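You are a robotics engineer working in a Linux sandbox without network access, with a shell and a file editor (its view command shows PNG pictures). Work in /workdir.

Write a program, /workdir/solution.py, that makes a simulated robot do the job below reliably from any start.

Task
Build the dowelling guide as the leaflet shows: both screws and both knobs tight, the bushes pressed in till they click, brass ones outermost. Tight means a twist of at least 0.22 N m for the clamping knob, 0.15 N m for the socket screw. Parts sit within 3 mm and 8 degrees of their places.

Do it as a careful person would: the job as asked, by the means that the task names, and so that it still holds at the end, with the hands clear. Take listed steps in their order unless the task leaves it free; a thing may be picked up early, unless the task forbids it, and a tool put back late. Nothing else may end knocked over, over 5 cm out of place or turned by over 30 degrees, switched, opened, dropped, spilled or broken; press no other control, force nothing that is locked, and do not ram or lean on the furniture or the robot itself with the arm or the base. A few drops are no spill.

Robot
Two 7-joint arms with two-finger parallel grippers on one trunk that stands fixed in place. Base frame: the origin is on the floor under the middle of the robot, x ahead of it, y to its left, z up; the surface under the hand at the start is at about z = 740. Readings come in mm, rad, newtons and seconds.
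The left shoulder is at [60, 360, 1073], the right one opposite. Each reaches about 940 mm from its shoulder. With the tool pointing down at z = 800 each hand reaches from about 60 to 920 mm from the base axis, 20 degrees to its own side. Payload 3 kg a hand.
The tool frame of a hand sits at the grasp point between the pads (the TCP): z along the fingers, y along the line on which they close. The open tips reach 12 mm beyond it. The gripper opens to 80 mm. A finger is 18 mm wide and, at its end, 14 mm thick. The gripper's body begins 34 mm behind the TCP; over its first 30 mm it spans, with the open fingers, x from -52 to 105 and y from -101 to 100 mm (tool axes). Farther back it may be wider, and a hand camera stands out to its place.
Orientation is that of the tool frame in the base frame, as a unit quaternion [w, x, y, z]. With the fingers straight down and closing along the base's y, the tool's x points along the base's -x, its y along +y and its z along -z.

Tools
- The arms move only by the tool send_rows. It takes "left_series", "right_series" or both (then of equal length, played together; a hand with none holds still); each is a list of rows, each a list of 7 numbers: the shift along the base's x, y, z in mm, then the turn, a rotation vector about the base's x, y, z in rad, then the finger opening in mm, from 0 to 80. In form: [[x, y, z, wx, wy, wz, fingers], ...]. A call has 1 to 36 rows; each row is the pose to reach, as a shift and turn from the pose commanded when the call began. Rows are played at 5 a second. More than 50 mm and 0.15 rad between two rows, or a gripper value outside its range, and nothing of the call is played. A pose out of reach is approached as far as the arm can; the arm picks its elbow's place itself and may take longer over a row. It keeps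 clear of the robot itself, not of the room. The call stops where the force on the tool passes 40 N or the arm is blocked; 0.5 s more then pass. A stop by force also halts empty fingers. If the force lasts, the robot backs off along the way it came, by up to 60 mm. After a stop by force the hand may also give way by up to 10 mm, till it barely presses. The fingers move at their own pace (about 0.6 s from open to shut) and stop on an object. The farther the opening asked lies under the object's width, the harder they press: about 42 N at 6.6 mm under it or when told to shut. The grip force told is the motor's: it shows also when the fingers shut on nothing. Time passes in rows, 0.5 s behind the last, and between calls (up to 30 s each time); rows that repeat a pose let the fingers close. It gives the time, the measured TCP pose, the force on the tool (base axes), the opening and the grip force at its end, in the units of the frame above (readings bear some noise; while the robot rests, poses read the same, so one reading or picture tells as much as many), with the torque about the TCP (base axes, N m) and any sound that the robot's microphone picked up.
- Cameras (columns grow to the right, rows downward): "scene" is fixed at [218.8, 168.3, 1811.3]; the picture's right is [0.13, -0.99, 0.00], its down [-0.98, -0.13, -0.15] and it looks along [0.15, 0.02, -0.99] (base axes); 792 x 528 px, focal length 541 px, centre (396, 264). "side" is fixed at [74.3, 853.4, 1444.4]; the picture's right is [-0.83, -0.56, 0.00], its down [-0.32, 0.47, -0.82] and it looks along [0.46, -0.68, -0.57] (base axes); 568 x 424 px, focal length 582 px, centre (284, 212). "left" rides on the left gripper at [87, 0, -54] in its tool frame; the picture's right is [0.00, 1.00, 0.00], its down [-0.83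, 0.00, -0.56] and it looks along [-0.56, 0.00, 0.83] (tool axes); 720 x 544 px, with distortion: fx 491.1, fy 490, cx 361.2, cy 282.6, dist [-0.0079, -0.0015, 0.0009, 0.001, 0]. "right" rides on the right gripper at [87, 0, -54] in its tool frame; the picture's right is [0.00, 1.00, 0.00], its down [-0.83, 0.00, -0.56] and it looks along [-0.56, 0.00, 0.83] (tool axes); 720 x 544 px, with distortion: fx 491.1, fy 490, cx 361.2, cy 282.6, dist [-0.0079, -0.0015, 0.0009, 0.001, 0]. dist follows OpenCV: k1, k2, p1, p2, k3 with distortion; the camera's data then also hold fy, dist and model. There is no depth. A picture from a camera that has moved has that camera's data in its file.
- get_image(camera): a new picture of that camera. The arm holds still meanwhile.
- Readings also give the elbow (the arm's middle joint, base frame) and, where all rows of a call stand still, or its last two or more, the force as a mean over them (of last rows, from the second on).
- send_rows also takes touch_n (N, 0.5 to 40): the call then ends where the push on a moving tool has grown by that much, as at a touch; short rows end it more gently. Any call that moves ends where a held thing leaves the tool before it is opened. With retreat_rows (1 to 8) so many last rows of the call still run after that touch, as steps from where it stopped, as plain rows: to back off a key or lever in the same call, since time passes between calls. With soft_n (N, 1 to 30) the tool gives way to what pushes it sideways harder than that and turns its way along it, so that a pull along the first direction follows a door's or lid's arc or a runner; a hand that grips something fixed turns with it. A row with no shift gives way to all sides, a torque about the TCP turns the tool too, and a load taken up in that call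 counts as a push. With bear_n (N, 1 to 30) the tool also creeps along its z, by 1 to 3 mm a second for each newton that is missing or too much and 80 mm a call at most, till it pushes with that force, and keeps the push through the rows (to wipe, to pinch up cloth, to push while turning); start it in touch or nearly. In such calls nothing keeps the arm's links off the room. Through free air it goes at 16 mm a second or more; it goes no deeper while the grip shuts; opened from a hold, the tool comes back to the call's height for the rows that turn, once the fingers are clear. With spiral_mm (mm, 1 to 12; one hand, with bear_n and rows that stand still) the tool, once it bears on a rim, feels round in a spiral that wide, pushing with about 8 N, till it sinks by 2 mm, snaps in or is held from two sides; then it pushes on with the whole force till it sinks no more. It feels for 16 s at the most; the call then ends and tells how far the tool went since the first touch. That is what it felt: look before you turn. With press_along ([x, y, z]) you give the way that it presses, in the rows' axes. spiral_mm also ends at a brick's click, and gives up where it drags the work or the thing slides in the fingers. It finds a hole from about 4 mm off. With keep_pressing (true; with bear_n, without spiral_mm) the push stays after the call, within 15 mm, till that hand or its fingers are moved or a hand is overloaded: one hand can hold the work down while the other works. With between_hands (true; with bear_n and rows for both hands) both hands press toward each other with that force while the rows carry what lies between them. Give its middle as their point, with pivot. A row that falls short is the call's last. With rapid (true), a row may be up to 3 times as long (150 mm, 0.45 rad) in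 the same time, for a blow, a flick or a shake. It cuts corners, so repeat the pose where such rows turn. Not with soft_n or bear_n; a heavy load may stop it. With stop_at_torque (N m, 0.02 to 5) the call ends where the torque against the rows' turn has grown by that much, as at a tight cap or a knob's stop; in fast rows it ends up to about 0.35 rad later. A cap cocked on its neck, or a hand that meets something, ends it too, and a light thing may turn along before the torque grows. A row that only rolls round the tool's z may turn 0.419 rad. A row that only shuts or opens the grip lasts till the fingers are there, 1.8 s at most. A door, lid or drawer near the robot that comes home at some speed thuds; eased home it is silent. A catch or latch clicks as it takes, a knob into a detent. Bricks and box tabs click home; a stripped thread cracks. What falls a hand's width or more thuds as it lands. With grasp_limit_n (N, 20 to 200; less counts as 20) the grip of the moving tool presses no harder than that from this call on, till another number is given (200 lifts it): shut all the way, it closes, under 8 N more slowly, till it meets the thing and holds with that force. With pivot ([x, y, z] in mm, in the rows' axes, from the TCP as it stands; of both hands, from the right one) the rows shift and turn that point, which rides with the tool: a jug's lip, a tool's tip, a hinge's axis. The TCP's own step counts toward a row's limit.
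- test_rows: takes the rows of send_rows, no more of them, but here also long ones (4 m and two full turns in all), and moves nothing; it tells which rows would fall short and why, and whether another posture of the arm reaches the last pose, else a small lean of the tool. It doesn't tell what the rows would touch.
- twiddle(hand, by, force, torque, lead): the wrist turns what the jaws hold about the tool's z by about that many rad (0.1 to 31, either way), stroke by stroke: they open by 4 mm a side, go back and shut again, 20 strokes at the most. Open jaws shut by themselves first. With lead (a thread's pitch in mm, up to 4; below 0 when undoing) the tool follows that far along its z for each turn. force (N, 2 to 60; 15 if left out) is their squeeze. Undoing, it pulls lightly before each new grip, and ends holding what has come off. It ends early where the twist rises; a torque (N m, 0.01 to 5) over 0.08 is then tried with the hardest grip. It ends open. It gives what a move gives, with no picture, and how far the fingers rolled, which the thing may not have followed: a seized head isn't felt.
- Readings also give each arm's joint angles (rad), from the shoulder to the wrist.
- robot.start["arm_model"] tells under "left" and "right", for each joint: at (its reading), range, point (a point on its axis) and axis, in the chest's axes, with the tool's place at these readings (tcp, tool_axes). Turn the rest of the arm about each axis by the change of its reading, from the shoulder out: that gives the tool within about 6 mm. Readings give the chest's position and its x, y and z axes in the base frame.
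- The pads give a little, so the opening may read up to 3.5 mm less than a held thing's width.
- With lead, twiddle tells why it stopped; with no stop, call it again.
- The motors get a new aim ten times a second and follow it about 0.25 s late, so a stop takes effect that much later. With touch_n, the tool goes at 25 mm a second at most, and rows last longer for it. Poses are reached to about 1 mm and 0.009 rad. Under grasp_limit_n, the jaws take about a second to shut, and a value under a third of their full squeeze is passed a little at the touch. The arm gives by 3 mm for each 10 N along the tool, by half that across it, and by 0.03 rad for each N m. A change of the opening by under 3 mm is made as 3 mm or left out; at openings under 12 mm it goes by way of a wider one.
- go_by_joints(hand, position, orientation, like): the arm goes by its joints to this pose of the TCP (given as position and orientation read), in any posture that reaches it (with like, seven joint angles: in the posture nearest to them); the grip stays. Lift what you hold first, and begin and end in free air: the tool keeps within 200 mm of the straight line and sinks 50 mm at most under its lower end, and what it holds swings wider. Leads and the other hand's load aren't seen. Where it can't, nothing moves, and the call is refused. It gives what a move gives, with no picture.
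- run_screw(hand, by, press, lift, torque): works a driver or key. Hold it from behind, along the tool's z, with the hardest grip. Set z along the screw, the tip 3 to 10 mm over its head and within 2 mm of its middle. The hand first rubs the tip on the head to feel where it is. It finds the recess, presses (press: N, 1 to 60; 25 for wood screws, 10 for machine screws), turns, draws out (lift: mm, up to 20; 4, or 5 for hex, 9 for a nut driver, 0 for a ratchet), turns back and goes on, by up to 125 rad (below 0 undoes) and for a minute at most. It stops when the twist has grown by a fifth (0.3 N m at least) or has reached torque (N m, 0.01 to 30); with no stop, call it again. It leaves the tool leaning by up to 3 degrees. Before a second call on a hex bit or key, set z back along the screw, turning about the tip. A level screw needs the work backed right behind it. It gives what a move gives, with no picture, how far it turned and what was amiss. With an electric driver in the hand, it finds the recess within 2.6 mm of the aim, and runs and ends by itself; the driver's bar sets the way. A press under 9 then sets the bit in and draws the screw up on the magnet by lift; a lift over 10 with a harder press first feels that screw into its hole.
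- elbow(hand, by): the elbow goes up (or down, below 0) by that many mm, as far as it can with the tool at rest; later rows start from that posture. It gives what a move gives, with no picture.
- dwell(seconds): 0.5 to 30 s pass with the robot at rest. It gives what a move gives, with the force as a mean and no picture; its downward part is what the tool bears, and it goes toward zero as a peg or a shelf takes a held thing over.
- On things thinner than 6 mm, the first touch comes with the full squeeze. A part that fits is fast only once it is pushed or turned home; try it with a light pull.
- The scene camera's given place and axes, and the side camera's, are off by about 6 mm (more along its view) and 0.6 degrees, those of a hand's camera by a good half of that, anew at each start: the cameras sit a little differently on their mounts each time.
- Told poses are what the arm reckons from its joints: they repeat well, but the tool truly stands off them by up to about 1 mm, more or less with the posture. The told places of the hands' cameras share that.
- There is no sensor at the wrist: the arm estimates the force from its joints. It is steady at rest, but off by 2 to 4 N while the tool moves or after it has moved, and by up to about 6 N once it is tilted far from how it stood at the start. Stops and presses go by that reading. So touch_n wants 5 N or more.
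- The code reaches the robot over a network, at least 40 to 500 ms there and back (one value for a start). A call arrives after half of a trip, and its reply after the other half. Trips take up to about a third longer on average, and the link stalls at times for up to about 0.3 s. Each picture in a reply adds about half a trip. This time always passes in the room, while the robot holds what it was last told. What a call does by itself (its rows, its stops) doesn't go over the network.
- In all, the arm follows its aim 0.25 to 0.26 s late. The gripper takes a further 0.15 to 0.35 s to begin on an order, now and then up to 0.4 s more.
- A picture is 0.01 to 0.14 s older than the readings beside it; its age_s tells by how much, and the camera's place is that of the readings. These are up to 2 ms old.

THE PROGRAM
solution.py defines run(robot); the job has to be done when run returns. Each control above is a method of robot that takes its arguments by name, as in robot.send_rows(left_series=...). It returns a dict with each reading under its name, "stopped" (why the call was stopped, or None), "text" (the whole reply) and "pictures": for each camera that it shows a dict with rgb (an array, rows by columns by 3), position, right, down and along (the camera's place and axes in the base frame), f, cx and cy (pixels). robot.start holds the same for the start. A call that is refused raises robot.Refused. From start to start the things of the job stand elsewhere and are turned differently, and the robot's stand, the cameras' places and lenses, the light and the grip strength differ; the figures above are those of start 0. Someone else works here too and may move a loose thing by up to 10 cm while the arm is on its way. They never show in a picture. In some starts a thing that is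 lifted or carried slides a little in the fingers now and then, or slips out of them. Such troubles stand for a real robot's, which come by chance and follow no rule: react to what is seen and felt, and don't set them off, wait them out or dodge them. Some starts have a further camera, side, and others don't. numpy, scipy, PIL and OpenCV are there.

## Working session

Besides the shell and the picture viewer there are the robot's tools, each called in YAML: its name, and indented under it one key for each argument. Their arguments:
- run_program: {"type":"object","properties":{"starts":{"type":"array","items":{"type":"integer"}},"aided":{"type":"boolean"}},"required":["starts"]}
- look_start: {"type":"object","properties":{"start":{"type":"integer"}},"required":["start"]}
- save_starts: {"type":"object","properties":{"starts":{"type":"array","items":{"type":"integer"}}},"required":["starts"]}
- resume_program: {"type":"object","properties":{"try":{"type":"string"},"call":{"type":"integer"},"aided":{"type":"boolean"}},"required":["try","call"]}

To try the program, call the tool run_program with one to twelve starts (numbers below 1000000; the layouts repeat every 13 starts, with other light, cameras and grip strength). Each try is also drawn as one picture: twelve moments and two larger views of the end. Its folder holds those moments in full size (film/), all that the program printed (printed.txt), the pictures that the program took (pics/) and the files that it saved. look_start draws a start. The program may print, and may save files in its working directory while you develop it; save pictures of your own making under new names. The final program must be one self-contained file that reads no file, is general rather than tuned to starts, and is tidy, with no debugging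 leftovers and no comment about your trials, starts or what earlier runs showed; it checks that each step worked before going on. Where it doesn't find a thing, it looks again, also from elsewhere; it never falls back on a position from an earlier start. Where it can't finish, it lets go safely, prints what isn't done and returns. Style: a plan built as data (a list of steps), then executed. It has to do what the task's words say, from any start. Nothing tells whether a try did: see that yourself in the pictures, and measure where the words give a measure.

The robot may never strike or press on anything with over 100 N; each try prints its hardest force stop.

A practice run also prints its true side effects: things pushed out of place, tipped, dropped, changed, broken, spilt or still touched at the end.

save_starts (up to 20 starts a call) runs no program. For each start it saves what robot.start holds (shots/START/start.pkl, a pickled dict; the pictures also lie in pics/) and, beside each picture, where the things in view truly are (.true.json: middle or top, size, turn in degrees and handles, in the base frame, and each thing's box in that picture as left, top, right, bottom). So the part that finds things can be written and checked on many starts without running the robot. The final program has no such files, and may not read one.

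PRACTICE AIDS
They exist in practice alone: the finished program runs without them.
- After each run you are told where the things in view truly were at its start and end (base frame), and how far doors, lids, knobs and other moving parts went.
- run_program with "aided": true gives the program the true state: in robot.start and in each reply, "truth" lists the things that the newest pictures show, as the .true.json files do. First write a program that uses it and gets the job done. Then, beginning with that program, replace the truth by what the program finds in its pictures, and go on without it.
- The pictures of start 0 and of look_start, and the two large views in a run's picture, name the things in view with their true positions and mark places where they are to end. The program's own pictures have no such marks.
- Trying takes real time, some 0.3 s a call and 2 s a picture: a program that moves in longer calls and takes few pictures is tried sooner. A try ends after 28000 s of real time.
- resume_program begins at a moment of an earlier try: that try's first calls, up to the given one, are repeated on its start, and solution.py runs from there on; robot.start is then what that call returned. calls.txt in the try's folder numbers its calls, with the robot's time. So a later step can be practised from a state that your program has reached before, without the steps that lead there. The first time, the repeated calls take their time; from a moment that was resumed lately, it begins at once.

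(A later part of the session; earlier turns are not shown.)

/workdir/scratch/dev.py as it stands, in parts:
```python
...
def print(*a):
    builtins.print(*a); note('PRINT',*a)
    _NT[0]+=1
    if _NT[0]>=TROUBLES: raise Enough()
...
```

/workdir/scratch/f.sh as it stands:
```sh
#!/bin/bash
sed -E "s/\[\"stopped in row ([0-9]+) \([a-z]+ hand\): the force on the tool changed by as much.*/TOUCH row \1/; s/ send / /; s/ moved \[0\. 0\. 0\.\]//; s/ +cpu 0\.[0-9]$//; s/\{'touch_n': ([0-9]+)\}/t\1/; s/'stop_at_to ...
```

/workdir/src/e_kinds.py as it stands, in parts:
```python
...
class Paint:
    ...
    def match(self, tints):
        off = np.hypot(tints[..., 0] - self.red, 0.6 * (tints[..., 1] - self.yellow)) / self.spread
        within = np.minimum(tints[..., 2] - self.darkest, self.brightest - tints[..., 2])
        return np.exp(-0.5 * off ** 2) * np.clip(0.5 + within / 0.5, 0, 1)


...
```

```bash
cd /workdir; grep -n "STEP" runs/026_start39/trace.txt; awk '/^STEP 14/{p=1} /^STEP 16/{p=0} p' runs/026_start39/trace.txt | scratch/f.sh 150 | head -120
```

```text
1:STEP 0 find the base and the parts call 0 t 0.0 real 0
79:STEP 1 lay the stop bar in the recess call 57 t 76.0 real 169
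108:STEP 2 set a socket screw in the bar call 76 t 126.9 real 207
170:STEP 3 run a socket screw in call 125 t 210.6 real 282
212:STEP 4 set a socket screw in the bar call 162 t 290.6 real 402
270:STEP 5 run a socket screw in call 207 t 381.7 real 496
313:STEP 6 tighten a socket screw call 245 t 473.6 real 634
353:STEP 7 tighten a socket screw call 274 t 536.7 real 716
373:STEP 8 put the hex key back in its stand call 283 t 567.3 real 780
392:STEP 9 put a spacer on its stud call 294 t 581.8 real 806
421:STEP 10 put a spacer on its stud call 313 t 607.8 real 847
461:STEP 11 put the guide plate on the studs call 345 t 656.8 real 905
491:STEP 12 put a washer on its stud call 366 t 686.8 real 950
520:STEP 13 put a washer on its stud call 386 t 714.1 real 981
548:STEP 14 set a knob on its stud call 404 t 737.4 real 1009
576:STEP 15 tighten a knob call 422 t 760.7 real 1036
634:STEP 16 set a knob on its stud call 476 t 872.7 real 1250
665:STEP 17 tighten a knob call 498 t 903.9 real 1284
STEP 14 set a knob on its stud call 404 t 737.4 real 1009
plan_pick cost 8.5 left p[423.  312.  775.7] lean 15 yaw -51 held[ 0.6 -1.  23.7] psi 15 w 37.6 o 49.6
   #406 742.1 l 13  p[430.5, 303.7, 816.3] F[-1.0, -0.1, -1.2] T0.14 w49.7 
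   #407 pic 101 left pick
refit True knob [422.5 313.6 765. ] yaw 8.9 tilt 0.0 err[-0.5  0.6 -0. ] yaw 9.0 tilt 0 moved [0.2 0.7 0. ] [0.98]
   #408 743.6 l 3  p[429.4, 306.8, 805.3] F[-1.3, 1.2, -1.4] T0.04 w49.7 
   #409 745.9 l 8 t7 p[423.3, 313.4, 775.3] F[-1.0, 0.1, -1.5] T0.22 w49.7 
   #410 747.7 l 1  p[423.4, 313.5, 775.4] F[-1.0, 0.3, -1.4] T0.22 w36.7 
   #411 749.8 l 7  p[423.5, 314.0, 825.3] F[-0.8, 2.2, -0.3] T0.01 w36.7 
   #412 pic 102 left pick
refit_load knob [422.8 314.3 814.7] yaw 9.1 tilt 0.7 err[-1.2  0.3 -0.3] yaw 9.0 tilt 0 grasp [-2.3  0.3 10.3] rot 14.2  [0.91]
plan_put cost 4.3 left p[461.4 201.5 844. ] lean 14 yaw -60 held[-0.2 -0.4 23.5] psi 14 w 38 o 50
plan_put cost 4.3 left p[461.4 201.5 844. ] lean 14 yaw -60 held[-0.2 -0.4 23.5] psi 14 w 38 o 50
   #414 752.4 l 7  p[462.3, 201.1, 876.7] F[-2.1, 0.2, -1.1] T0.09 w36.7 
   #415 pic 103 left aim_at
refit_load knob [461.5 201.5 865.6] yaw -0.5 tilt 2.6 err[-0.5  0.5 -0.4] yaw -1.0 tilt 1 grasp [-2.1  0.3 10.9] rot 11.7  [0.76, 0.67, 0.82, 0.43]
refit True base [480.6 115.3 788. ] yaw -0.8 tilt 0.0 err[-0.4  0.3 -0. ] yaw -91.0 tilt 0 moved [-0.  -0.4 -0. ] [0.94]
   #416 754.5 l 5  p[461.7, 201.7, 853.0] F[-0.2, -0.6, -0.1] T0.11 w36.7 
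   #417 pic 104 left aim_at
refit_load knob [461.5 201.9 842. ] yaw -1.0 tilt 0.3 err[-0.5  0.9 -1. ] yaw -1.0 tilt 3 grasp [-2.1  0.7 10.7] rot 12.2  [0.79, 0.68, 0.81, 0.44]
refit True base [480.6 115.5 788. ] yaw -0.8 tilt 0.0 err[-0.4  0.5 -0. ] yaw -91.0 tilt 0 moved [-0.   0.2 -0. ] [0.92]
   #418 755.9 l 2  p[462.8, 201.8, 853.0] F[-0.3, 0.2, -0.1] T0.01 w36.7 
   #419 757.4 l 4 t7 p[462.3, 201.8, 842.8] F[-2.7, 3.7, 1.4] T0.1 w36.7 
   #420 759.1 l 1  p[462.3, 201.8, 842.8] F[-2.2, -0.3, -1.2] T0.04 w49.7 
   #421 760.7 l 5  p[461.7, 201.1, 886.9] F[-2.2, -1.3, 0.1] T0.09 w49.7 
   #422 pic 105 left confirm
refit True base [480.8 115.7 788. ] yaw -0.7 tilt 0.0 err[-0.2  0.7 -0. ] yaw -91.0 tilt 0 moved [ 0.2  0.2 -0. ] [1.05]
refit True knob [461.8 202.4 832.5] yaw -1.0 tilt 0.0 err[-0.2  0.4  0.5] yaw -1.0 tilt 0 moved [-0.1  0.4  0. ] [0.95]
STEP 15 tighten a knob call 422 t 760.7 real 1036
   #424 765.6 l 18  p[462.7, 202.9, 884.5] F[-0.6, 0.4, -0.9] T0.1 w49.7 
   #425 pic 106 left thread_left
refit True base [480.4 115.2 788. ] yaw -0.9 tilt 0.0 err[-0.6  0.2 -0. ] yaw -91.0 tilt 0 moved [-0.3 -0.5 -0. ] [0.93]
thread_left 6.87 knob [461.7 201.5 831.9] yaw -0.7 tilt 0.0 err[-0.3 -0.5 -0.1] yaw -1.0 tilt 0 [0.4, 0.95, 0.95, 0.95]
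   #426 767.4 l 3  p[462.5, 201.8, 872.5] F[-1.6, 1.5, -0.7] T0.22 w49.7 
   #427 769.4 l 7 t7 p[462.6, 202.0, 844.7] F[-2.1, -0.2, -0.3] T0.08 w49.7 
   #428 771.0 l 1  p[462.6, 202.0, 844.7] F[-2.3, -0.4, -0.1] T0.08 w36.7 
   #429 775.2 l 12 {sat: 0.2} p[462.0, 201.6, 843.9] F[-4.1, 2.2, 0.5] T0.05 w36.7 
   #430 776.5 l 1  p[463.0, 201.5, 843.8] F[-1.6, 0.5, -0.3] T0.04 w49.7 
   #431 779.7 l 12  p[462.1, 202.0, 843.4] F[-1.6, -1.0, -1.1] T-0.12 w49.7 
   #432 781.4 l 1  p[462.3, 201.9, 843.5] F[-1.5, 0.5, -1.1] T-0.09 w36.7 
   #433 782.5 l 12 {sat: 0.2} p[462.3, 201.9, 843.4] F[0.0, -1.1, -1.2] T0.11 w36.7 ['stopped in row 3 TORQUE
   #434 783.8 l 1  p[462.3, 201.8, 843.4] F[-0.4, 0.0, -1.3] T0.1 w49.7 
   #435 784.6 l 1  p[462.3, 201.8, 843.4] F[-0.3, 0.0, -1.4] T0.1 w49.7 
   #436 785.9 l 1  p[462.3, 201.8, 843.4] F[-0.4, 0.0, -1.4] T0.1 w36.7 
   #437 789.0 l 12 {sat: 0.2} p[462.2, 201.5, 842.7] F[-1.0, 0.6, -1.2] T-0.05 w36.7 
   #438 790.2 l 1  p[462.2, 201.5, 842.6] F[-1.2, 0.6, -1.2] T-0.02 w49.7 
   #439 793.3 l 12  p[463.3, 202.0, 843.2] F[-0.1, 0.9, -1.5] T0.1 w49.7 
   #440 795.0 l 1  p[463.2, 202.2, 843.3] F[-0.2, 1.0, -1.3] T0.11 w36.7 
   #441 798.1 l 12 {sat: 0.2} p[461.4, 201.7, 842.5] F[-2.6, 1.2, 5.5] T0.06 w36.7 
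   #442 799.6 l 1  p[461.3, 201.7, 842.5] F[-0.1, 0.1, 0.4] T0.05 w49.7 
   #443 802.6 l 12  p[463.7, 201.7, 841.2] F[-1.8, 0.9, 0.6] T0.08 w49.7 
   #444 804.4 l 1  p[463.5, 201.8, 841.1] F[-1.7, 1.0, 0.4] T0.05 w36.7 
   #445 807.9 l 12 {sat: 0.2} p[461.5, 201.8, 840.3] F[-2.4, 0.5, 1.8] T0.06 w36.7 
   #446 809.1 l 1  p[462.6, 202.1, 840.4] F[-0.8, 0.1, -1.0] T0.03 w49.7 
   #447 812.2 l 12  p[462.6, 201.4, 841.5] F[-1.0, 0.0, -1.2] T-0.02 w49.7 
   #448 813.9 l 1  p[462.6, 201.6, 841.4] F[-1.2, 0.7, -1.1] T0.0 w36.7 
   #449 818.6 l 12 {sat: 0.2} p[462.4, 201.5, 840.5] F[-1.0, 1.1, -0.2] T0.1 w36.7 
   #450 819.7 l 1  p[462.5, 201.7, 840.6] F[-0.6, 2.3, -0.9] T0.2 w49.7 
   #451 822.8 l 12  p[462.6, 201.4, 840.0] F[-0.9, -0.4, -1.6] T0.1 w49.7 
   #452 824.5 l 1  p[462.5, 201.5, 840.1] F[-0.7, -0.3, -1.8] T0.11 w36.7 
   #453 827.6 l 12 {sat: 0.2} p[462.2, 201.6, 839.0] F[-0.6, 1.3, -0.4] T0.05 w36.7 
   #454 828.8 l 1  p[462.1, 201.7, 839.1] F[-0.3, 0.8, 0.7] T0.1 w49.7 
   #455 831.9 l 12  p[463.1, 202.1, 839.7] F[-2.2, 1.9, 0.1] T0.01 w49.7 
   #456 833.7 l 1  p[463.0, 202.1, 839.8] F[-2.1, 1.9, 0.1] T0.01 w36.7 
   #457 837.5 l 12 {sat: 0.2} p[461.5, 201.9, 838.6] F[-0.5, -0.1, 4.1] T-0.01 w36.7 
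   #458 839.0 l 1  p[461.4, 201.9, 838.6] F[0.6, -0.4, 0.2] T0.01 w49.7 
   #459 842.2 l 12  p[463.2, 201.8, 837.6] F[-1.2, 2.5, -0.8] T0.02 w49.7 
   #460 843.9 l 1  p[462.9, 202.0, 837.6] F[-1.3, 2.6, -0.6] T0.0 w36.7 
   #461 848.2 l 12 {sat: 0.2} p[462.0, 201.7, 836.6] F[-6.5, 0.0, 5.4] T0.01 w36.7 
   #462 850.1 l 1  p[462.0, 201.7, 836.6] F[-1.7, -0.4, -0.3] T0.02 w49.7 
   #463 853.2 l 12  p[463.6, 201.6, 836.8] F[0.0, -0.8, -0.2] T0.0 w49.7 
   #464 854.9 l 1  p[463.5, 201.7, 836.8] F[-0.6, -0.6, -0.5] T0.08 w36.7 
   #465 858.0 l 12 {sat: 0.2} p[462.3, 201.6, 835.8] F[0.2, 1.5, 0.0] T-0.26 w36.7 ['stopped in row 12 TORQUE
   #466 859.3 l 1  p[462.2, 201.6, 835.8] F[-0.6, 1.8, -0.2] T-0.06 w49.7 
   #467 861.4 l 7  p[462.0, 201.7, 835.9] F[-3.0, 1.3, 0.3] T0.06 w49.7 
   #468 863.5 l 1  p[462.2, 201.8, 836.0] F[-5.1, 1.9, 4.0] T-0.12 w36.7 
   #469 864.5 l 2  p[462.3, 201.8, 836.0] F[-6.1, 2.5, 10.0] T0.02 w36.7 
   #470 865.8 l 3  p[462.4, 201.7, 836.0] F[-5.9, 2.9, 10.7] T0.37 w36.7 
   #471 867.0 l 3  p[462.6, 201.7, 836.0] F[-2.8, 1.6, 8.7] T0.46 w36.7 
   #472 868.3 l 3  p[462.8, 201.6, 835.9] F[-5.7, 1.0, 13.4] T0.4 w36.7 
   #473 869.4 l 2  p[462.8, 201.6, 835.9] F[0.7, 0.7, 5.1] T-0.03 w36.7 
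   #474 871.0 l 1  p[462.7, 201.6, 835.9] F[-0.7, -0.9, 0.4] T-0.02 w49.7 
   #475 872.7 l 5  p[462.4, 201.6, 880.3] F[-2.8, 1.4, -0.6] T0.07 w49.7 
   #476 pic 107 left thread_left
refit True base [481.  115.7 788. ] yaw -0.8 tilt 0.0 err[-0.   0.7 -0. ] yaw -91.0 tilt 0 moved [ 0.6  0.5 -0. ] [0.94]
thread_left -0.35 knob [462.3 202.  824.6] yaw -85.1 tilt 0.0 err[-0.7  1.  -0.4] yaw -25.0 tilt 0 [0.96, 0.96, 0.46, 0.33]
```

```bash
cd /workdir; for s in 41 50; do awk '/^STEP 12/{p=1} /^STEP 14/{p=0} p' runs/026_start$s/trace.txt | scratch/f.sh 170 | head -32; done; for s in 39 42 44 47 48 51; do awk '/^STEP 12/{p=1} /^STEP 14/{p=0} p' runs/026_start$s/trace.txt | grep -E "plan_pick|refit_load" | cut -c1-170; echo; done
```

```text
STEP 12 put a washer on its stud call 402 t 746.5 real 1070
plan_pick cost 16.3 left p[595.4 101.3 775.2] lean 11 yaw -0 held[ 3.6 -0.   9.3] psi 8 w 24 o 40  cpu 2.5
   #404 750.5 l 2  p[560.5, -84.2, 875.5] F[-0.6, -1.1, -1.1] T0.07 w52.8 
   #405 755.1 l 20  p[601.5, 107.0, 817.1] F[-0.2, 0.8, -1.3] T0.05 w39.7 
   #406 pic 96 left pick
refit True washer [592.3 101.4 767. ] yaw -1.1 tilt 0.0 err[ 0.3  1.4 -0. ] yaw -90.0 tilt 0 moved [ 0.5  1.2 -0. ] [0.91]
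   #407 756.5 l 3  p[600.7, 106.2, 804.8] F[1.0, 0.8, -1.6] T0.12 w39.7 
   #408 758.7 l 8 t7 p[596.6, 100.7, 775.3] F[-0.8, -0.1, -0.9] T0.21 w39.7 
   #409 759.9 l 1  p[596.6, 100.7, 775.4] F[-0.6, -0.1, -0.7] T0.2 w22.4 
   #410 761.9 l 7  p[596.2, 101.5, 825.1] F[-0.8, 0.2, -2.8] T-0.05 w22.4 
   #411 pic 97 left pick
refit_load washer [592.  101.1 817.4] yaw -0.2 tilt 7.7 err[-0.   1.1  0.4] yaw -90.0 tilt 0 grasp [2.6 0.2 8.2] rot 6.9  [0.74, 0.69, 0.68, 0.24]
plan_put cost 3.2 left p[558.3   1.6 825.8] lean 7 yaw -150 held[ 3.6 -0.2  8.8] psi 7 w 23 o 35
plan_put cost 3.2 left p[558.3   1.6 825.8] lean 7 yaw -150 held[ 3.6 -0.2  8.8] psi 7 w 23 o 35
   #413 768.0 l 25  p[558.9, 1.2, 867.7] F[-0.9, -0.9, -2.9] T0.11 w22.4 
   #414 pic 98 left aim_at
refit_load RAISED [0.33, 0.26, 0.3, 0.08]
PRINT put a washer on its stud: the washer does not sit in the fingers as it should
set_aside RAISED []
PRINT put a washer on its stud: there is no room to lay the washer down
set_aside RAISED []
PRINT put a washer on its stud: there is no room to lay the washer down
set_aside RAISED []
PRINT put a washer on its stud: there is no room to lay the washer down
set_aside RAISED []
PRINT put a washer on its stud: there is no room to lay the washer down
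ENOUGH
STEP 12 put a washer on its stud call 536 t 961.3 real 1297
plan_pick cost 19.3 left p[490.8 251.1 776.8] lean 24 yaw 1 held[-1.3  0.  10.9] psi 22 w 24 o 40  cpu 1.3
   #538 967.1 r 16  p[439.6, -469.7, 1040.1] F[0.7, 0.3, 0.6] T0.16 w52.9 
   #540 970.9 l 14  p[507.6, 256.7, 815.2] F[0.7, -0.2, 1.3] T0.11 w40.0 
   #541 pic 147 left pick
refit True washer [492.4 250.4 767. ] yaw -0.7 tilt 0.0 err[ 0.4  0.4 -0. ] yaw -90.0 tilt 0 moved [ 0.3  0.5 -0. ] [1.0]
   #542 972.5 l 3  p[502.1, 255.1, 804.1] F[-0.4, -1.4, 0.8] T0.0 w40.0 
   #543 974.8 l 8 t7 p[492.2, 251.3, 775.4] F[-0.1, -2.8, 1.2] T0.01 w40.0 
   #544 975.9 l 1  p[492.2, 251.5, 775.5] F[0.1, -3.0, 0.8] T-0.02 w22.3 
   #545 978.0 l 7  p[491.6, 251.6, 824.9] F[0.3, -1.2, -0.8] T0.08 w22.3 
   #546 pic 148 left pick
refit_load washer [491.9 250.8 816.6] yaw 2.2 tilt 7.2 err[-0.1 -0.2  0.6] yaw -90.0 tilt 0 grasp [-3.9 -0.1  7.5] rot 21.1  [0.83]
plan_put cost 6.3 left p[467.4 156.4 826.4] lean 21 yaw -107 held[-0.9  0.1  9.4] psi 21 w 23 o 35
plan_put cost 6.3 left p[467.4 156.4 826.4] lean 21 yaw -107 held[-0.9  0.1  9.4] psi 21 w 23 o 35
   #548 984.3 l 25  p[467.7, 156.1, 869.2] F[1.4, -2.7, 1.1] T0.29 w22.3 
   #549 pic 149 left aim_at
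refit_load RAISED [0.31, 0.29, 0.33, 0.3]
PRINT put a washer on its stud: the washer does not sit in the fingers as it should
set_aside RAISED []
PRINT put a washer on its stud: there is no room to lay the washer down
set_aside RAISED []
PRINT put a washer on its stud: there is no room to lay the washer down
ENOUGH
plan_pick cost 15.0 left p[494.7 300.8 775.3] lean 8 yaw 14 held[3.5 0.9 9.3] psi 8 w 24 o 32 moved [0. 0. 0.]  cpu 1.2
refit_load washer [491.2 300.4 816.5] yaw 0.2 tilt 1.4 err[ 0.2  0.4 -0.5] yaw -91.0 tilt 0 grasp [2.7 0.1 9.7] rot 6.1  [0.9] cpu 0.0
refit_load washer [462.5 201.2 859.3] yaw -45.8 tilt 0.9 err[-0.5  0.2 -0.7] yaw -146.0 tilt 2 grasp [ 2.7  0.6 10.3] rot 6.7  [0.94] cpu 0.0
refit_load washer [461.4 201.6 830.1] yaw -46.2 tilt 0.4 err[ 0.4  0.6 -0.9] yaw -146.0 tilt 1 grasp [2.7 0.7 9.9] rot 6.7  [0.94] cpu 0.0
plan_pick cost 9.7 left p[548.2 300.1 775.6] lean 8 yaw -3 held[ 1.1 -0.   9.6] psi 8 w 24 o 36 moved [0. 0. 0.]  cpu 0.5
refit_load washer [547.2 300.9 816.8] yaw -2.1 tilt 1.9 err[-0.8 -0.1 -0.2] yaw -90.0 tilt 0 grasp [0.1 0.3 8.7] rot 5.5  [0.83] cpu 0.0
refit_load washer [459.7  29.4 859.4] yaw -90.7 tilt 1.6 err[-0.3 -0.6 -0.6] yaw -178.0 tilt 2 grasp [0.2 0.6 9.2] rot 6.8  [0.83] cpu 0.0
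refit_load washer [459.7  29.8 830.4] yaw -90.4 tilt 0.3 err[-0.3 -0.2 -0.6] yaw -178.0 tilt 0 grasp [0.2 0.5 9.3] rot 6.8  [0.83] cpu 0.0

plan_pick cost 15.7 left p[491.7 301.2 774.4] lean 16 yaw 4 held[-0.2  0.  10. ] psi 15 w 24 o 40 moved [0. 0. 0.]  cpu 1.0
plan_pick cost 15.8 left p[491.3 301.6 774.3] lean 14 yaw 6 held[-0.1 -0.1 10. ] psi 15 w 24 o 40 moved [0. 0. 0.]  cpu 0.7
refit_load washer [492.9 300.4 815.4] yaw -52.5 tilt 5.8 err[ 0.9  0.4 -1.6] yaw -90.0 tilt 0 grasp [-2.7  0.1  8.7] rot 14.6  [0.84] cpu 0.0
refit_load washer [460.1 199.8 858.8] yaw -135.2 tilt 0.8 err[ 0.1 -1.2 -2.2] yaw -173.0 tilt 6 grasp [-2.6 -0.2  9.5] rot 13.8  [0.74, 0.78, 0.81, 0.35] cpu 0.0
refit_load washer [459.8 200.6 830. ] yaw -135.5 tilt 0.3 err[-0.2 -0.4 -2. ] yaw -173.0 tilt 6 grasp [-2.6  0.   9.3] rot 13.7  [0.74, 0.77, 0.78, 0.3] cpu 0.1
plan_pick cost 10.2 left p[545.9 299.7 774.9] lean 7 yaw -7 held[-1.5  0.   9. ] psi 8 w 24 o 36 moved [0. 0. 0.]  cpu 0.5
refit_load washer [547.  301.8 816.1] yaw -6.9 tilt 2.5 err[-1.   0.8 -0.9] yaw -90.0 tilt 0 grasp [-1.8  0.2  9.4] rot 4.9  [0.83] cpu 0.0
refit_load washer [458.1  28.1 859.2] yaw -90.5 tilt 1.1 err[-0.9  0.1 -1.8] yaw -173.0 tilt 2 grasp [-1.8  0.2  9.8] rot 6.2  [0.95] cpu 0.0
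refit_load washer [459.8  30.  829.9] yaw -90.4 tilt 0.3 err[-0.2 -0.  -2.1] yaw -173.0 tilt 1 grasp [-1.7  0.3  9.9] rot 6.1  [0.95] cpu 0.0

plan_pick cost 15.9 left p[541.7 251.6 775.9] lean 17 yaw 0 held[-0.2  0.  10. ] psi 15 w 24 o 40 moved [0. 0. 0.]  cpu 1.1
refit_load washer [541.7 249.6 816.9] yaw 1.2 tilt 7.6 err[-0.3  0.6 -0.1] yaw -90.0 tilt 0 grasp [-2.2 -0.7  8.3] rot 15.6  [0.77, 0.62, 0.8, 0.26] cpu 0.0
refit_load washer [513.5 150.7 860.3] yaw -106.2 tilt 0.8 err[-0.5  0.7  0.3] yaw 162.0 tilt 8 grasp [-2.3 -0.3  7.9] rot 14.9  [0.44, 0.4, 0.45, 0.06] cpu 0.0
refit_load washer [512.5 151.4 830.1] yaw -106.3 tilt 0.3 err[-0.5  1.4  0.1] yaw 162.0 tilt 8 grasp [-2.3 -0.4  7.9] rot 14.3  [0.73, 0.77, 0.73, 0.21] cpu 0.0
plan_pick cost 8.3 left p[597.8 250.5 774.7] lean 0 yaw -1 held[0.  0.  8.7] psi 0 w 24 o 36 moved [0. 0. 0.]  cpu 0.4
refit_load washer [598.1 249.7 817. ] yaw -2.1 tilt 1.1 err[-0.9  0.7 -0. ] yaw -90.0 tilt 0 grasp [-0.2 -0.2  8.4] rot 0.8  [0.88] cpu 0.0
refit_load washer [508.3 -20.6 860.1] yaw -61.2 tilt 0.4 err[-0.7  1.4  0.1] yaw -129.0 tilt 2 grasp [-0.3 -0.2  8.3] rot 0.9  [1.0] cpu 0.0
refit_load washer [509.1 -20.3 829.9] yaw -61.6 tilt 0.2 err[-0.9  1.7 -0.1] yaw -129.0 tilt 1 grasp [-0.3 -0.4  8.1] rot 0.9  [0.98] cpu 0.0

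plan_pick cost 15.0 left p[592.6 101.3 775.5] lean 11 yaw 1 held[ 1.1 -0.   9.6] psi 8 w 24 o 40 moved [0. 0. 0.]  cpu 2.2
refit_load washer [592.1 100.5 817.3] yaw 2.0 tilt 7.9 err[0.1 0.5 0.3] yaw -90.0 tilt 0 grasp [ 0.2 -0.4  8.4] rot 8.1  [0.73, 0.58, 0.76, 0.35] cpu 0.1
refit_load washer [560.3   4.9 859.5] yaw -149.3 tilt 0.4 err[-0.7  0.9 -0.5] yaw 119.0 tilt 8 grasp [ 0.2 -0.2  8.4] rot 7.7  [0.43, 0.39, 0.42, 0.09] cpu 0.0
refit_load washer [560.8   4.8 829.8] yaw -149.7 tilt 1.9 err[-0.2  0.8 -0.2] yaw 118.0 tilt 8 grasp [ 0.2 -0.4  8.3] rot 5.7  [0.7, 0.73, 0.69, 0.2] cpu 0.0
plan_pick cost 11.9 left p[647.5 100.1 774.7] lean 0 yaw -3 held[0.  0.  8.7] psi 0 w 24 o 36 moved [0. 0. 0.]  cpu 0.3
refit_load washer [648.2  99.9 817.8] yaw -2.2 tilt 0.9 err[ 0.2 -0.1 -0.2] yaw -90.0 tilt 1 grasp [-0.  -0.2  7.1] rot 1.1  [0.97] cpu 0.0
refit_load washer [ 562.9 -167.1  859.6] yaw -74.3 tilt 0.2 err[-0.1 -0.1  0.6] yaw -162.0 tilt 1 grasp [-0.  -0.2  7.4] rot 1.0  [0.98] cpu 0.0
refit_load washer [ 562.  -167.1  830.1] yaw -74.7 tilt 1.0 err[0.  0.9 0.1] yaw -162.0 tilt 1 grasp [-0.1 -0.1  7.1] rot 0.2  [0.84] cpu 0.0

plan_pick cost 14.3 left p[593.7 151.  775.5] lean 11 yaw -0 held[ 1.1 -0.   9.6] psi 8 w 24 o 40 moved [0. 0. 0.]  cpu 1.3
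refit_load washer [591.8 149.7 816.9] yaw 0.4 tilt 7.8 err[-0.2 -0.3 -0.1] yaw -90.0 tilt 0 grasp [-0.  -0.   8.8] rot 6.6  [0.72, 0.73, 0.66, 0.23] cpu 0.0
refit_load washer [562.4  50.3 860.2] yaw -134.4 tilt 1.3 err[0.4 0.3 0.2] yaw 135.0 tilt 8 grasp [-0.  -0.5  8.6] rot 8.0  [0.64, 0.56, 0.65, 0.13] cpu 0.0
refit_load washer [561.3  50.1 830.7] yaw -134.7 tilt 0.1 err[0.3 1.1 0.7] yaw 135.0 tilt 8 grasp [ 0.  -0.6  8.3] rot 7.7  [0.58, 0.65, 0.61, 0.19] cpu 0.1
plan_pick cost 10.9 left p[648.5 149.9 774.7] lean 0 yaw -1 held[0.  0.  8.7] psi 0 w 24 o 36 moved [0. 0. 0.]  cpu 0.4
refit_load washer [648.1 149.9 816.6] yaw -1.1 tilt 1.0 err[ 0.1 -0.1 -0.4] yaw -90.0 tilt 0 grasp [-0.2  0.1  7.8] rot 0.8  [0.86] cpu 0.0
refit_load washer [ 562.9 -122.8  860.9] yaw -74.0 tilt 0.3 err[-0.1  0.2 -0.1] yaw -163.0 tilt 1 grasp [-0.3 -0.3  7.7] rot 1.0  [0.96] cpu 0.0
refit_load washer [ 563.5 -122.2  829.8] yaw -75.0 tilt 0.8 err[-0.5  0.8 -0.2] yaw -164.0 tilt 1 grasp [-0.4 -0.5  7.3] rot 1.4  [0.89] cpu 0.0

plan_pick cost 16.4 left p[595.7 101.5 775.2] lean 11 yaw 0 held[ 3.6 -0.   9.3] psi 8 w 24 o 40 moved [0. 0. 0.]  cpu 2.9
refit_load washer [591.1 100.4 817.6] yaw 0.6 tilt 7.4 err[ 0.1 -0.6  0.6] yaw -90.0 tilt 0 grasp [ 3.  -0.1  7.9] rot 7.2  [0.73, 0.57, 0.7, 0.21] cpu 0.0
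refit_load washer [566.3  -0.8 860.3] yaw -151.2 tilt 0.7 err[ 1.3 -0.8  0.3] yaw 118.0 tilt 8 grasp [ 3.  -0.2  8.1] rot 7.6  [0.39, 0.36, 0.33, 0.15] cpu 0.0
refit_load washer [566.1  -0.9 830.1] yaw -151.7 tilt 3.7 err[1.1 0.1 1.1] yaw 118.0 tilt 8 grasp [ 2.9 -0.3  8. ] rot 4.0  [0.53, 0.42, 0.54, 0.25] cpu 0.0
plan_pick cost 12.0 left p[648.  100.3 774.7] lean 0 yaw -4 held[0.  0.  8.7] psi 0 w 24 o 36 moved [0. 0. 0.]  cpu 0.4
refit_load washer [647.7 100.1 817.6] yaw -3.8 tilt 1.1 err[-0.3  0.1  0.6] yaw -90.0 tilt 0 grasp [-0.3  0.1  7.1] rot 1.0  [0.95] cpu 0.0
refit_load washer [ 561.1 -173.1  859.9] yaw -76.7 tilt 0.7 err[ 0.1 -0.1 -0.1] yaw -163.0 tilt 1 grasp [-0.3 -0.4  7. ] rot 0.6  [0.93] cpu 0.0
refit_load washer [ 561.4 -173.2  829.4] yaw -76.6 tilt 0.1 err[ 0.4 -0.2 -0.6] yaw -162.0 tilt 1 grasp [-0.3 -0.6  7.6] rot 0.7  [0.92] cpu 0.0
```

```bash
cd /workdir; for s in 42 50 ; do awk '/^STEP 1 /{p=1} /^STEP 2 /{p=0} p' runs/026_start$s/trace.txt | grep -vE "photograph|^      | 2 *p\[|test" | grep -E "refit|inspect|PRINT|aim_at|confirm|t7|SPIR|bear" | scratch/f.sh 170 | head -42; echo; done; for s in 39 41 44 47 48 51; do awk '/^STEP 1 /{p=1} /^STEP 2 /{p=0} p' runs/026_start$s/trace.txt | grep -E "refit.* base" | cut -c1-170; echo; done
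```

```text
   #107 pic 51 left inspect
   #110 pic 52 left inspect
   #113 pic 53 left inspect
inspect True stop bar [573.9 115.1 759.4] yaw -180.0 tilt 0.5 err[-1.1  0.1 -1.6] yaw -90.0 tilt 0 moved [-0.7  0.4 -0.8] [1.03, 0.68]
refit True stop bar [573.8 115.2 759.4] yaw 180.0 tilt 0.5 err[-1.2  0.2 -1.6] yaw -90.0 tilt 0 moved [-0.1  0.  -0. ] [0.96]
refit_load stop bar [574.6 114.6 808.1] yaw 180.0 tilt 0.3 err[-0.4 -0.4 -1.9] yaw -90.0 tilt 0 grasp [-0.5  0.2  9.6] rot 0.5  [1.22]
   #124 pic 56 left aim_at
refit_load stop bar [507.8 115.7 862.2] yaw 179.6 tilt 0.3 err[-1.2 -0.3 -0.8] yaw -90.0 tilt 0 grasp [-0.3  0.2  9.4] rot 0.5  [1.16]
refit True base [480.3 115.1 788. ] yaw 0.4 tilt 0.0 err[-0.7  0.1 -0. ] yaw -90.0 tilt 0 moved [-0.1  0.3 -0. ] [0.74, 0.74]
   #126 pic 57 left aim_at
refit_load stop bar [508.9 115.3 792.3] yaw -179.5 tilt 0.4 err[-1.1  0.3 -0.7] yaw -89.0 tilt 1 grasp [-0.2  0.3  9. ] rot 0.3  [1.18]
refit True base [478.2 115.9 788. ] yaw -0.6 tilt 0.0 err[-2.8  0.9 -0. ] yaw -90.0 tilt 0 moved [-2.1  0.8  0. ] [0.95]
   #128 pic 58 left aim_at
refit_load stop bar [505.7 115.1 792. ] yaw 179.5 tilt 0.2 err[-1.3  0.1 -1. ] yaw -90.0 tilt 0 grasp [-0.2  0.2  9.1] rot 0.3  [1.2]
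refit True base [476.9 115.4 788. ] yaw 0.6 tilt 0.0 err[-4.1  0.4 -0. ] yaw -90.0 tilt 0 moved [-1.3 -0.5 -0. ] [0.73, 0.88]
   #134 pic 59 left confirm
refit False base [476.9 115.4 788. ] yaw 0.6 tilt 0.0 err[-4.1  0.4 -0. ] yaw -90.0 tilt 0 [0.38, 0.54]
refit True stop bar [507.8 115.  784. ] yaw -179.3 tilt 0.0 err[ 0.8  0.  -2. ] yaw -89.0 tilt 9 moved [ 2.9 -0.6 -0. ] [0.86]
   #138 pic 60 left inspect
   #141 pic 61 left inspect
   #144 pic 62 left inspect
inspect True stop bar [506.8 114.7 784.4] yaw -179.4 tilt 8.0 err[-0.2 -0.3 -1.6] yaw -89.0 tilt 9 moved [-1.1 -0.4  0.4] [1.05, 0.48]
PRINT lay the stop bar in the recess: the stop bar does not sit in its place
   #182 pic 79 left inspect
   #185 pic 80 left inspect
   #188 pic 81 left inspect
inspect False base [480.4 114.9 788. ] yaw -0.1 tilt 0.0 err[-0.6 -0.1 -0. ] yaw -90.0 tilt 0 [0.26, 0.27, 0.27, 0.26, 0.27, 0.27] cpu 3.6
   #225 pic 98 left inspect
   #228 pic 99 left inspect
   #231 pic 100 left inspect
inspect True stop bar [506.8 114.7 784.4] yaw -179.5 tilt 8.9 err[-0.2 -0.3 -1.6] yaw -89.0 tilt 9 moved [0.  0.1 0.1] [1.09, 0.47]
refit True stop bar [506.5 115.3 784.2] yaw -179.4 tilt 9.1 err[-0.5  0.3 -1.8] yaw -89.0 tilt 9 moved [-0.4  0.5 -0.2] [1.19]
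refit_load stop bar [506.4 115.4 833.2] yaw -179.5 tilt 9.1 err[-0.6  0.4 -1.8] yaw -89.0 tilt 9 grasp [-0.4  0.1 10.7] rot 0.4  [1.19]
   #242 pic 103 left aim_at
refit_load stop bar [508.1 114.3 862.3] yaw -179.8 tilt 0.1 err[-0.9  0.3 -1.7] yaw -90.0 tilt 0 grasp [-0.   0.2 11.4] rot 0.5  [1.18]
refit True base [480.6 115.  788. ] yaw 0.5 tilt 0.0 err[-0.4 -0.  -0. ] yaw -90.0 tilt 0 moved [ 0.   0.5 -0. ] [0.74, 0.74]
   #244 pic 104 left aim_at
refit_load stop bar [509.1 115.2 792. ] yaw -179.7 tilt 0.3 err[-0.9  0.2 -1. ] yaw -90.0 tilt 0 grasp [ 0.   0.2 10.6] rot 0.8  [1.22]
refit True base [477.9 116.3 788. ] yaw -1.0 tilt 0.0 err[-3.1  1.3 -0. ] yaw -90.0 tilt 0 moved [-2.7  1.3  0. ] [0.81]
   #246 pic 105 left aim_at
refit_load stop bar [505.7 115.9 792.6] yaw 179.3 tilt 0.3 err[-1.3 -0.1 -1.4] yaw -91.0 tilt 0 grasp [-0.3  0.1 10.6] rot 0.8  [1.24]
refit True base [476.4 115.4 788. ] yaw 0.2 tilt 0.0 err[-4.6  0.4 -0. ] yaw -90.0 tilt 0 moved [-1.4 -0.9 -0. ] [0.64, 0.87]

refit True stop bar [590.5  47.3 761. ] yaw -19.8 tilt 0.0 err[ 0.5  0.3 -0. ] yaw 70.0 tilt 0 moved [ 0.1  0.5 -0. ] [1.24]
refit_load stop bar [590.2  46.6 806.7] yaw -20.0 tilt 1.5 err[ 0.2 -0.4 -1.3] yaw 70.0 tilt 0 grasp [ 2.  -0.1 12.3] rot 1.5  [1.09]
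   #68 pic 30 left aim_at
refit_load stop bar [509.5  64.8 862.1] yaw 0.1 tilt 0.5 err[-0.5 -0.2 -1.9] yaw 90.0 tilt 1 grasp [ 1.6  0.2 12.9] rot 1.9  [1.07]
refit True base [481.4  65.5 788. ] yaw 0.3 tilt 0.0 err[ 0.4  0.5 -0. ] yaw -90.0 tilt 0 moved [ 0.2  0.9 -0. ] [0.68, 0.67]
   #70 pic 31 left aim_at
refit_load stop bar [509.6  65.8 791.5] yaw 0.2 tilt 0.2 err[ 0.6 -0.2 -1.5] yaw 90.0 tilt 2 grasp [ 1.7  0.2 12.5] rot 1.5  [1.15]
refit True base [478.4  64.1 788. ] yaw 0.6 tilt 0.0 err[-2.6 -0.9 -0. ] yaw -90.0 tilt 0 moved [-3.  -1.5 -0. ] [0.76, 1.01]
   #72 pic 32 left aim_at
refit_load stop bar [506.2  64.7 792.1] yaw 0.6 tilt 0.3 err[ 0.2 -0.3 -1.9] yaw 91.0 tilt 2 grasp [ 1.8  0.2 12.8] rot 1.4  [1.15]
refit True base [477.7  65.2 788. ] yaw 0.1 tilt 0.0 err[-3.3  0.2 -0. ] yaw -90.0 tilt 0 moved [-0.7  1.1  0. ] [0.69, 0.69]
   #79 pic 33 left confirm
refit True base [475.8  65.4 788. ] yaw -0.2 tilt 0.0 err[-5.2  0.4 -0. ] yaw -90.0 tilt 0 moved [-1.9  0.3 -0. ] [0.78, 0.78]
refit True stop bar [509.1  64.5 784. ] yaw -0.2 tilt 0.0 err[ 1.1 -0.5 -1. ] yaw 90.0 tilt 9 moved [ 5.3 -0.8  0. ] [0.34, 0.9]
   #83 pic 34 left inspect
   #86 pic 35 left inspect
   #89 pic 36 left inspect
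inspect True stop bar [508.1  64.6 785. ] yaw -0.2 tilt 7.1 err[ 0.1 -0.4  0. ] yaw 90.0 tilt 9 moved [-1.   0.1  1. ] [1.13, 0.62]
PRINT lay the stop bar in the recess: the stop bar does not sit in its place
   #126 pic 53 left inspect
   #129 pic 54 left inspect
   #132 pic 55 left inspect
inspect True stop bar [507.9  64.7 785.2] yaw -0.2 tilt 8.2 err[-0.1 -0.3  0.2] yaw 90.0 tilt 9 moved [-0.2  0.1  0.2] [1.18, 0.64]
refit True stop bar [508.   64.7 785.1] yaw -0.2 tilt 8.3 err[-0.  -0.3  0.1] yaw 90.0 tilt 9 moved [ 0.1 -0.  -0.1] [1.36]
refit_load stop bar [508.7  65.3 835.3] yaw -0.1 tilt 8.6 err[-0.3  0.3 -0.7] yaw 90.0 tilt 8 grasp [0.5 0.2 8.1] rot 0.1  [1.23]
   #143 pic 58 left aim_at
refit_load stop bar [509.1  64.4 862.1] yaw 0.1 tilt 0.2 err[ 0.1 -0.6  0.1] yaw 90.0 tilt 1 grasp [0.2 0.2 7.7] rot 0.2  [1.21]
refit True base [481.3  64.8 788. ] yaw 0.3 tilt 0.0 err[ 0.3 -0.2 -0. ] yaw -90.0 tilt 0 moved [ 0.1 -0.1 -0. ] [0.84]
   #145 pic 59 left aim_at
refit_load stop bar [509.8  65.2 792.6] yaw 0.0 tilt 0.2 err[-0.2  0.2  0.6] yaw 90.0 tilt 1 grasp [0.6 0.4 7.3] rot 0.2  [1.2]
refit True base [479.9  65.8 788. ] yaw -0.9 tilt 0.0 err[-1.1  0.8 -0. ] yaw -90.0 tilt 0 moved [-1.5  1.   0. ] [0.9]
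   #147 pic 60 left aim_at
refit_load stop bar [507.7  65.3 792.1] yaw -0.4 tilt 0.3 err[0.7 0.3 0.1] yaw 90.0 tilt 1 grasp [0.4 0.2 7.4] rot 0.2  [1.19]
refit True base [479.8  65.7 788. ] yaw -1.0 tilt 0.0 err[-1.2  0.7 -0. ] yaw -90.0 tilt 0 moved [-0.1 -0.1  0. ] [0.84]
   #153 248.8 l 3 SPIRAL p[511.7, 67.7, 790.8] F[4.2, 3.6, 5.9] T-0.08 w22.0 ['the left tool went since the first touch: [3.2, 3.5, -3.2]']
   #157 pic 61 left confirm
refit False base [479.8  65.7 788. ] yaw -1.0 tilt 0.0 err[-3.2 -3.3 -0. ] yaw -91.0 tilt 0 [0.43, 0.53]
refit True stop bar [511.2  68.5 784. ] yaw -0.5 tilt 0.0 err[ 0.2 -0.5 -0. ] yaw 89.0 tilt 0 moved [ 3.5  3.3 -0. ] [0.25, 1.26]
   #161 pic 62 left inspect
   #164 pic 63 left inspect
   #167 pic 64 left inspect
inspect True stop bar [511.7  68.5 783.7] yaw -0.5 tilt 0.5 err[ 0.7 -0.5 -0.3] yaw 89.0 tilt 0 moved [ 0.5 -0.  -0.3] [1.25, 0.57]

refit True base [480.5 115.2 788. ] yaw 0.3 tilt 0.0 err[-0.5  0.2 -0. ] yaw -90.0 tilt 0 moved [ 0.1  0.1 -0. ] [0.87] cpu 0.0
refit True base [480.8 114.4 788. ] yaw 0.4 tilt 0.0 err[-0.2 -0.6 -0. ] yaw -90.0 tilt 0 moved [ 0.3 -0.8 -0. ] [0.72, 0.49] cpu 0.1
refit True base [480.6 115.  788. ] yaw 0.1 tilt 0.0 err[-0.4 -0.  -0. ] yaw -90.0 tilt 0 moved [-0.2  0.5 -0. ] [0.7, 0.7] cpu 0.1

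refit True base [581.3 -84.2 788. ] yaw -0.1 tilt 0.0 err[ 0.3  0.8 -0. ] yaw -90.0 tilt 0 moved [ 0.   0.4 -0. ] [1.1] cpu 0.0
refit True base [581.3 -84.1 788. ] yaw -0.7 tilt 0.0 err[ 0.3  0.9 -0. ] yaw -90.0 tilt 0 moved [-0.   0.1 -0. ] [0.96] cpu 0.0
refit True base [581.2 -83.8 788. ] yaw -0.2 tilt 0.0 err[ 0.2  1.2 -0. ] yaw -90.0 tilt 0 moved [-0.1  0.3 -0. ] [0.81] cpu 0.0

refit True base [531.   65.4 788. ] yaw 0.1 tilt 0.0 err[ 0.   0.4 -0. ] yaw -90.0 tilt 0 moved [ 0.1 -0.1 -0. ] [0.87] cpu 0.0
refit True base [529.6  66.2 788. ] yaw -0.8 tilt 0.0 err[-1.4  1.2 -0. ] yaw -90.0 tilt 0 moved [-1.4  0.8  0. ] [0.92] cpu 0.0
refit False base [529.6  66.2 788. ] yaw -0.8 tilt 0.0 err[-1.4  1.2 -0. ] yaw -90.0 tilt 0 moved [0. 0. 0.] [0.59, 0.52] cpu 0.1

refit True base [581.1 -84.8 788. ] yaw -0.2 tilt 0.0 err[ 0.1  0.2 -0. ] yaw -90.0 tilt 0 moved [ 0.4  0.2 -0. ] [0.96] cpu 0.0
refit True base [581.3 -84.9 788. ] yaw -0.3 tilt 0.0 err[ 0.3  0.1 -0. ] yaw -90.0 tilt 0 moved [ 0.2 -0.1 -0. ] [0.96] cpu 0.0
refit True base [581.  -84.8 788. ] yaw -0.2 tilt 0.0 err[-0.   0.2 -0. ] yaw -90.0 tilt 0 moved [-0.3  0.1 -0. ] [0.86] cpu 0.0

refit True base [581.3 -34.6 788. ] yaw -0.2 tilt 0.0 err[ 0.3  0.4 -0. ] yaw -90.0 tilt 0 moved [-0.   0.2 -0. ] [1.06] cpu 0.0
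refit True base [581.4 -34.7 788. ] yaw -0.5 tilt 0.0 err[ 0.4  0.3 -0. ] yaw -90.0 tilt 0 moved [ 0.1 -0.1 -0. ] [1.03] cpu 0.0
refit True base [580.9 -34.7 788. ] yaw 0.0 tilt 0.0 err[-0.1  0.3 -0. ] yaw -90.0 tilt 0 moved [-0.4  0.1 -0. ] [0.68, 0.68] cpu 0.1

refit True base [581.8 -85.4 788. ] yaw -0.4 tilt 0.0 err[ 0.8 -0.4 -0. ] yaw -90.0 tilt 0 moved [ 0.6 -0.7 -0. ] [1.01] cpu 0.0
refit True base [581.7 -85.2 788. ] yaw -0.7 tilt 0.0 err[ 0.7 -0.2 -0. ] yaw -90.0 tilt 0 moved [-0.1  0.1 -0. ] [0.87] cpu 0.0
refit True base [581.5 -84.9 788. ] yaw -0.3 tilt 0.0 err[ 0.5  0.1 -0. ] yaw -90.0 tilt 0 moved [-0.3  0.3 -0. ] [0.71, 0.71] cpu 0.1
```

```bash
cd /workdir; cat > scratch/st1.py <<'E'
import re,glob,sys,collections,numpy as np
D=collections.defaultdict(list)
for f in sorted(glob.glob(f'/workdir/runs/{sys.argv[1]}*/trace.txt')):
    step=0; tag=''; k=0; last=''
    for l in open(f):
        if l.startswith('STEP'): step=int(l.split()[1]); last=''
        if l.startswith('PRINT') and step>=15: break
        m=re.match(r'\s+#\d+ pic \d+ \w+ (\w+)',l)
        if m:
            k=k+1 if m[1]==last else 0; tag=last=m[1]
        m=re.match(r'refit (True|False) (base|stop bar|guide plate|stand) .*err\[([^\]]*)\].*\[([\d., ]*)\]',l)
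        if m and tag!='pick':
            e=np.array(m[3].split(),float); D[(step,tag,min(k,1),m[2])].append((m[1]=='True',np.hypot(*e[:2])))
for k,v in sorted(D.items()):
    e=np.array([x[1] for x in v]); print(k,len(v),'false',sum(not x[0] for x in v),'med %.1f max %.1f'%(np.median(e),e.max()))
E
python3 scratch/st1.py 026
```

```text
(1, 'aim_at', 0, 'base') 11 false 0 med 0.5 max 0.9
(1, 'aim_at', 1, 'base') 15 false 0 med 1.4 max 4.6
(1, 'confirm', 0, 'base') 11 false 4 med 1.2 max 5.2
(1, 'confirm', 0, 'stop bar') 11 false 0 med 0.6 max 1.2
(2, 'aim_at', 0, 'base') 9 false 0 med 0.4 max 0.9
(2, 'aim_at', 0, 'stop bar') 9 false 0 med 0.6 max 1.1
(2, 'aim_at', 1, 'base') 9 false 0 med 0.5 max 1.1
(2, 'aim_at', 1, 'stop bar') 9 false 0 med 0.7 max 1.1
(2, 'confirm', 0, 'base') 9 false 0 med 0.7 max 1.3
(2, 'confirm', 0, 'stop bar') 9 false 0 med 0.7 max 1.4
(3, 'thread_left', 0, 'base') 9 false 0 med 0.5 max 1.2
(3, 'thread_left', 0, 'stop bar') 9 false 0 med 0.8 max 1.0
(3, 'thread_left', 1, 'base') 9 false 0 med 0.7 max 1.0
(3, 'thread_left', 1, 'stop bar') 9 false 2 med 0.7 max 1.4
(4, 'aim_at', 0, 'base') 8 false 0 med 0.7 max 1.1
(4, 'aim_at', 0, 'stop bar') 8 false 0 med 0.6 max 1.6
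(4, 'aim_at', 1, 'base') 8 false 0 med 0.7 max 1.3
(4, 'aim_at', 1, 'stop bar') 8 false 0 med 0.8 max 1.9
(4, 'confirm', 0, 'base') 8 false 0 med 0.6 max 1.4
(4, 'confirm', 0, 'stop bar') 8 false 0 med 0.7 max 2.0
(5, 'thread_left', 0, 'base') 8 false 1 med 0.6 max 1.2
(5, 'thread_left', 0, 'stop bar') 8 false 0 med 0.8 max 1.2
(5, 'thread_left', 1, 'base') 8 false 0 med 0.5 max 1.1
(5, 'thread_left', 1, 'stop bar') 8 false 0 med 0.6 max 1.1
(6, 'aim_at', 0, 'base') 9 false 0 med 0.5 max 1.0
(6, 'aim_at', 0, 'stop bar') 9 false 0 med 0.7 max 1.4
(6, 'aim_at', 1, 'base') 9 false 0 med 0.4 max 0.9
(6, 'aim_at', 1, 'stop bar') 9 false 0 med 0.6 max 1.1
(6, 'thread_left', 0, 'base') 9 false 0 med 0.7 max 1.1
(6, 'thread_left', 0, 'stop bar') 9 false 0 med 0.7 max 1.1
(7, 'aim_at', 0, 'base') 9 false 0 med 0.7 max 1.3
(7, 'aim_at', 0, 'stop bar') 9 false 0 med 0.6 max 1.2
(7, 'aim_at', 1, 'base') 9 false 0 med 0.5 max 0.9
(7, 'aim_at', 1, 'stop bar') 9 false 0 med 0.6 max 1.0
(7, 'thread_left', 0, 'base') 9 false 0 med 0.6 max 1.2
(7, 'thread_left', 0, 'stop bar') 9 false 0 med 0.7 max 1.0
(9, 'aim_at', 0, 'base') 8 false 0 med 0.7 max 1.7
(9, 'aim_at', 1, 'base') 8 false 0 med 0.7 max 1.8
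(9, 'confirm', 0, 'base') 8 false 0 med 0.8 max 1.8
(10, 'aim_at', 0, 'base') 8 false 0 med 0.8 max 1.7
(10, 'aim_at', 1, 'base') 8 false 0 med 1.0 max 2.2
(10, 'confirm', 0, 'base') 8 false 0 med 1.0 max 1.9
(11, 'aim_at', 0, 'base') 8 false 0 med 0.7 max 1.4
(11, 'aim_at', 1, 'base') 8 false 0 med 0.7 max 1.7
(11, 'confirm', 0, 'base') 8 false 0 med 0.7 max 0.9
(11, 'confirm', 0, 'guide plate') 8 false 0 med 0.7 max 0.9
(12, 'aim_at', 0, 'base') 6 false 0 med 0.9 max 1.1
(12, 'aim_at', 1, 'base') 6 false 0 med 0.9 max 1.6
(12, 'confirm', 0, 'base') 6 false 0 med 0.7 max 1.3
(13, 'aim_at', 0, 'base') 6 false 0 med 0.8 max 1.7
(13, 'aim_at', 1, 'base') 6 false 0 med 0.9 max 1.7
(13, 'confirm', 0, 'base') 6 false 0 med 1.0 max 1.2
(14, 'aim_at', 0, 'base') 6 false 0 med 0.5 max 0.9
(14, 'aim_at', 1, 'base') 6 false 0 med 0.6 max 0.8
(14, 'confirm', 0, 'base') 6 false 0 med 0.7 max 1.0
(15, 'thread_left', 0, 'base') 6 false 0 med 0.6 max 1.6
(15, 'thread_left', 1, 'base') 1 false 0 med 0.7 max 0.7
(16, 'aim_at', 0, 'base') 1 false 0 med 0.4 max 0.4
(16, 'aim_at', 1, 'base') 1 false 0 med 0.4 max 0.4
(16, 'confirm', 0, 'base') 1 false 0 med 0.3 max 0.3
(17, 'thread_left', 0, 'base') 1 false 0 med 0.4 max 0.4
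```

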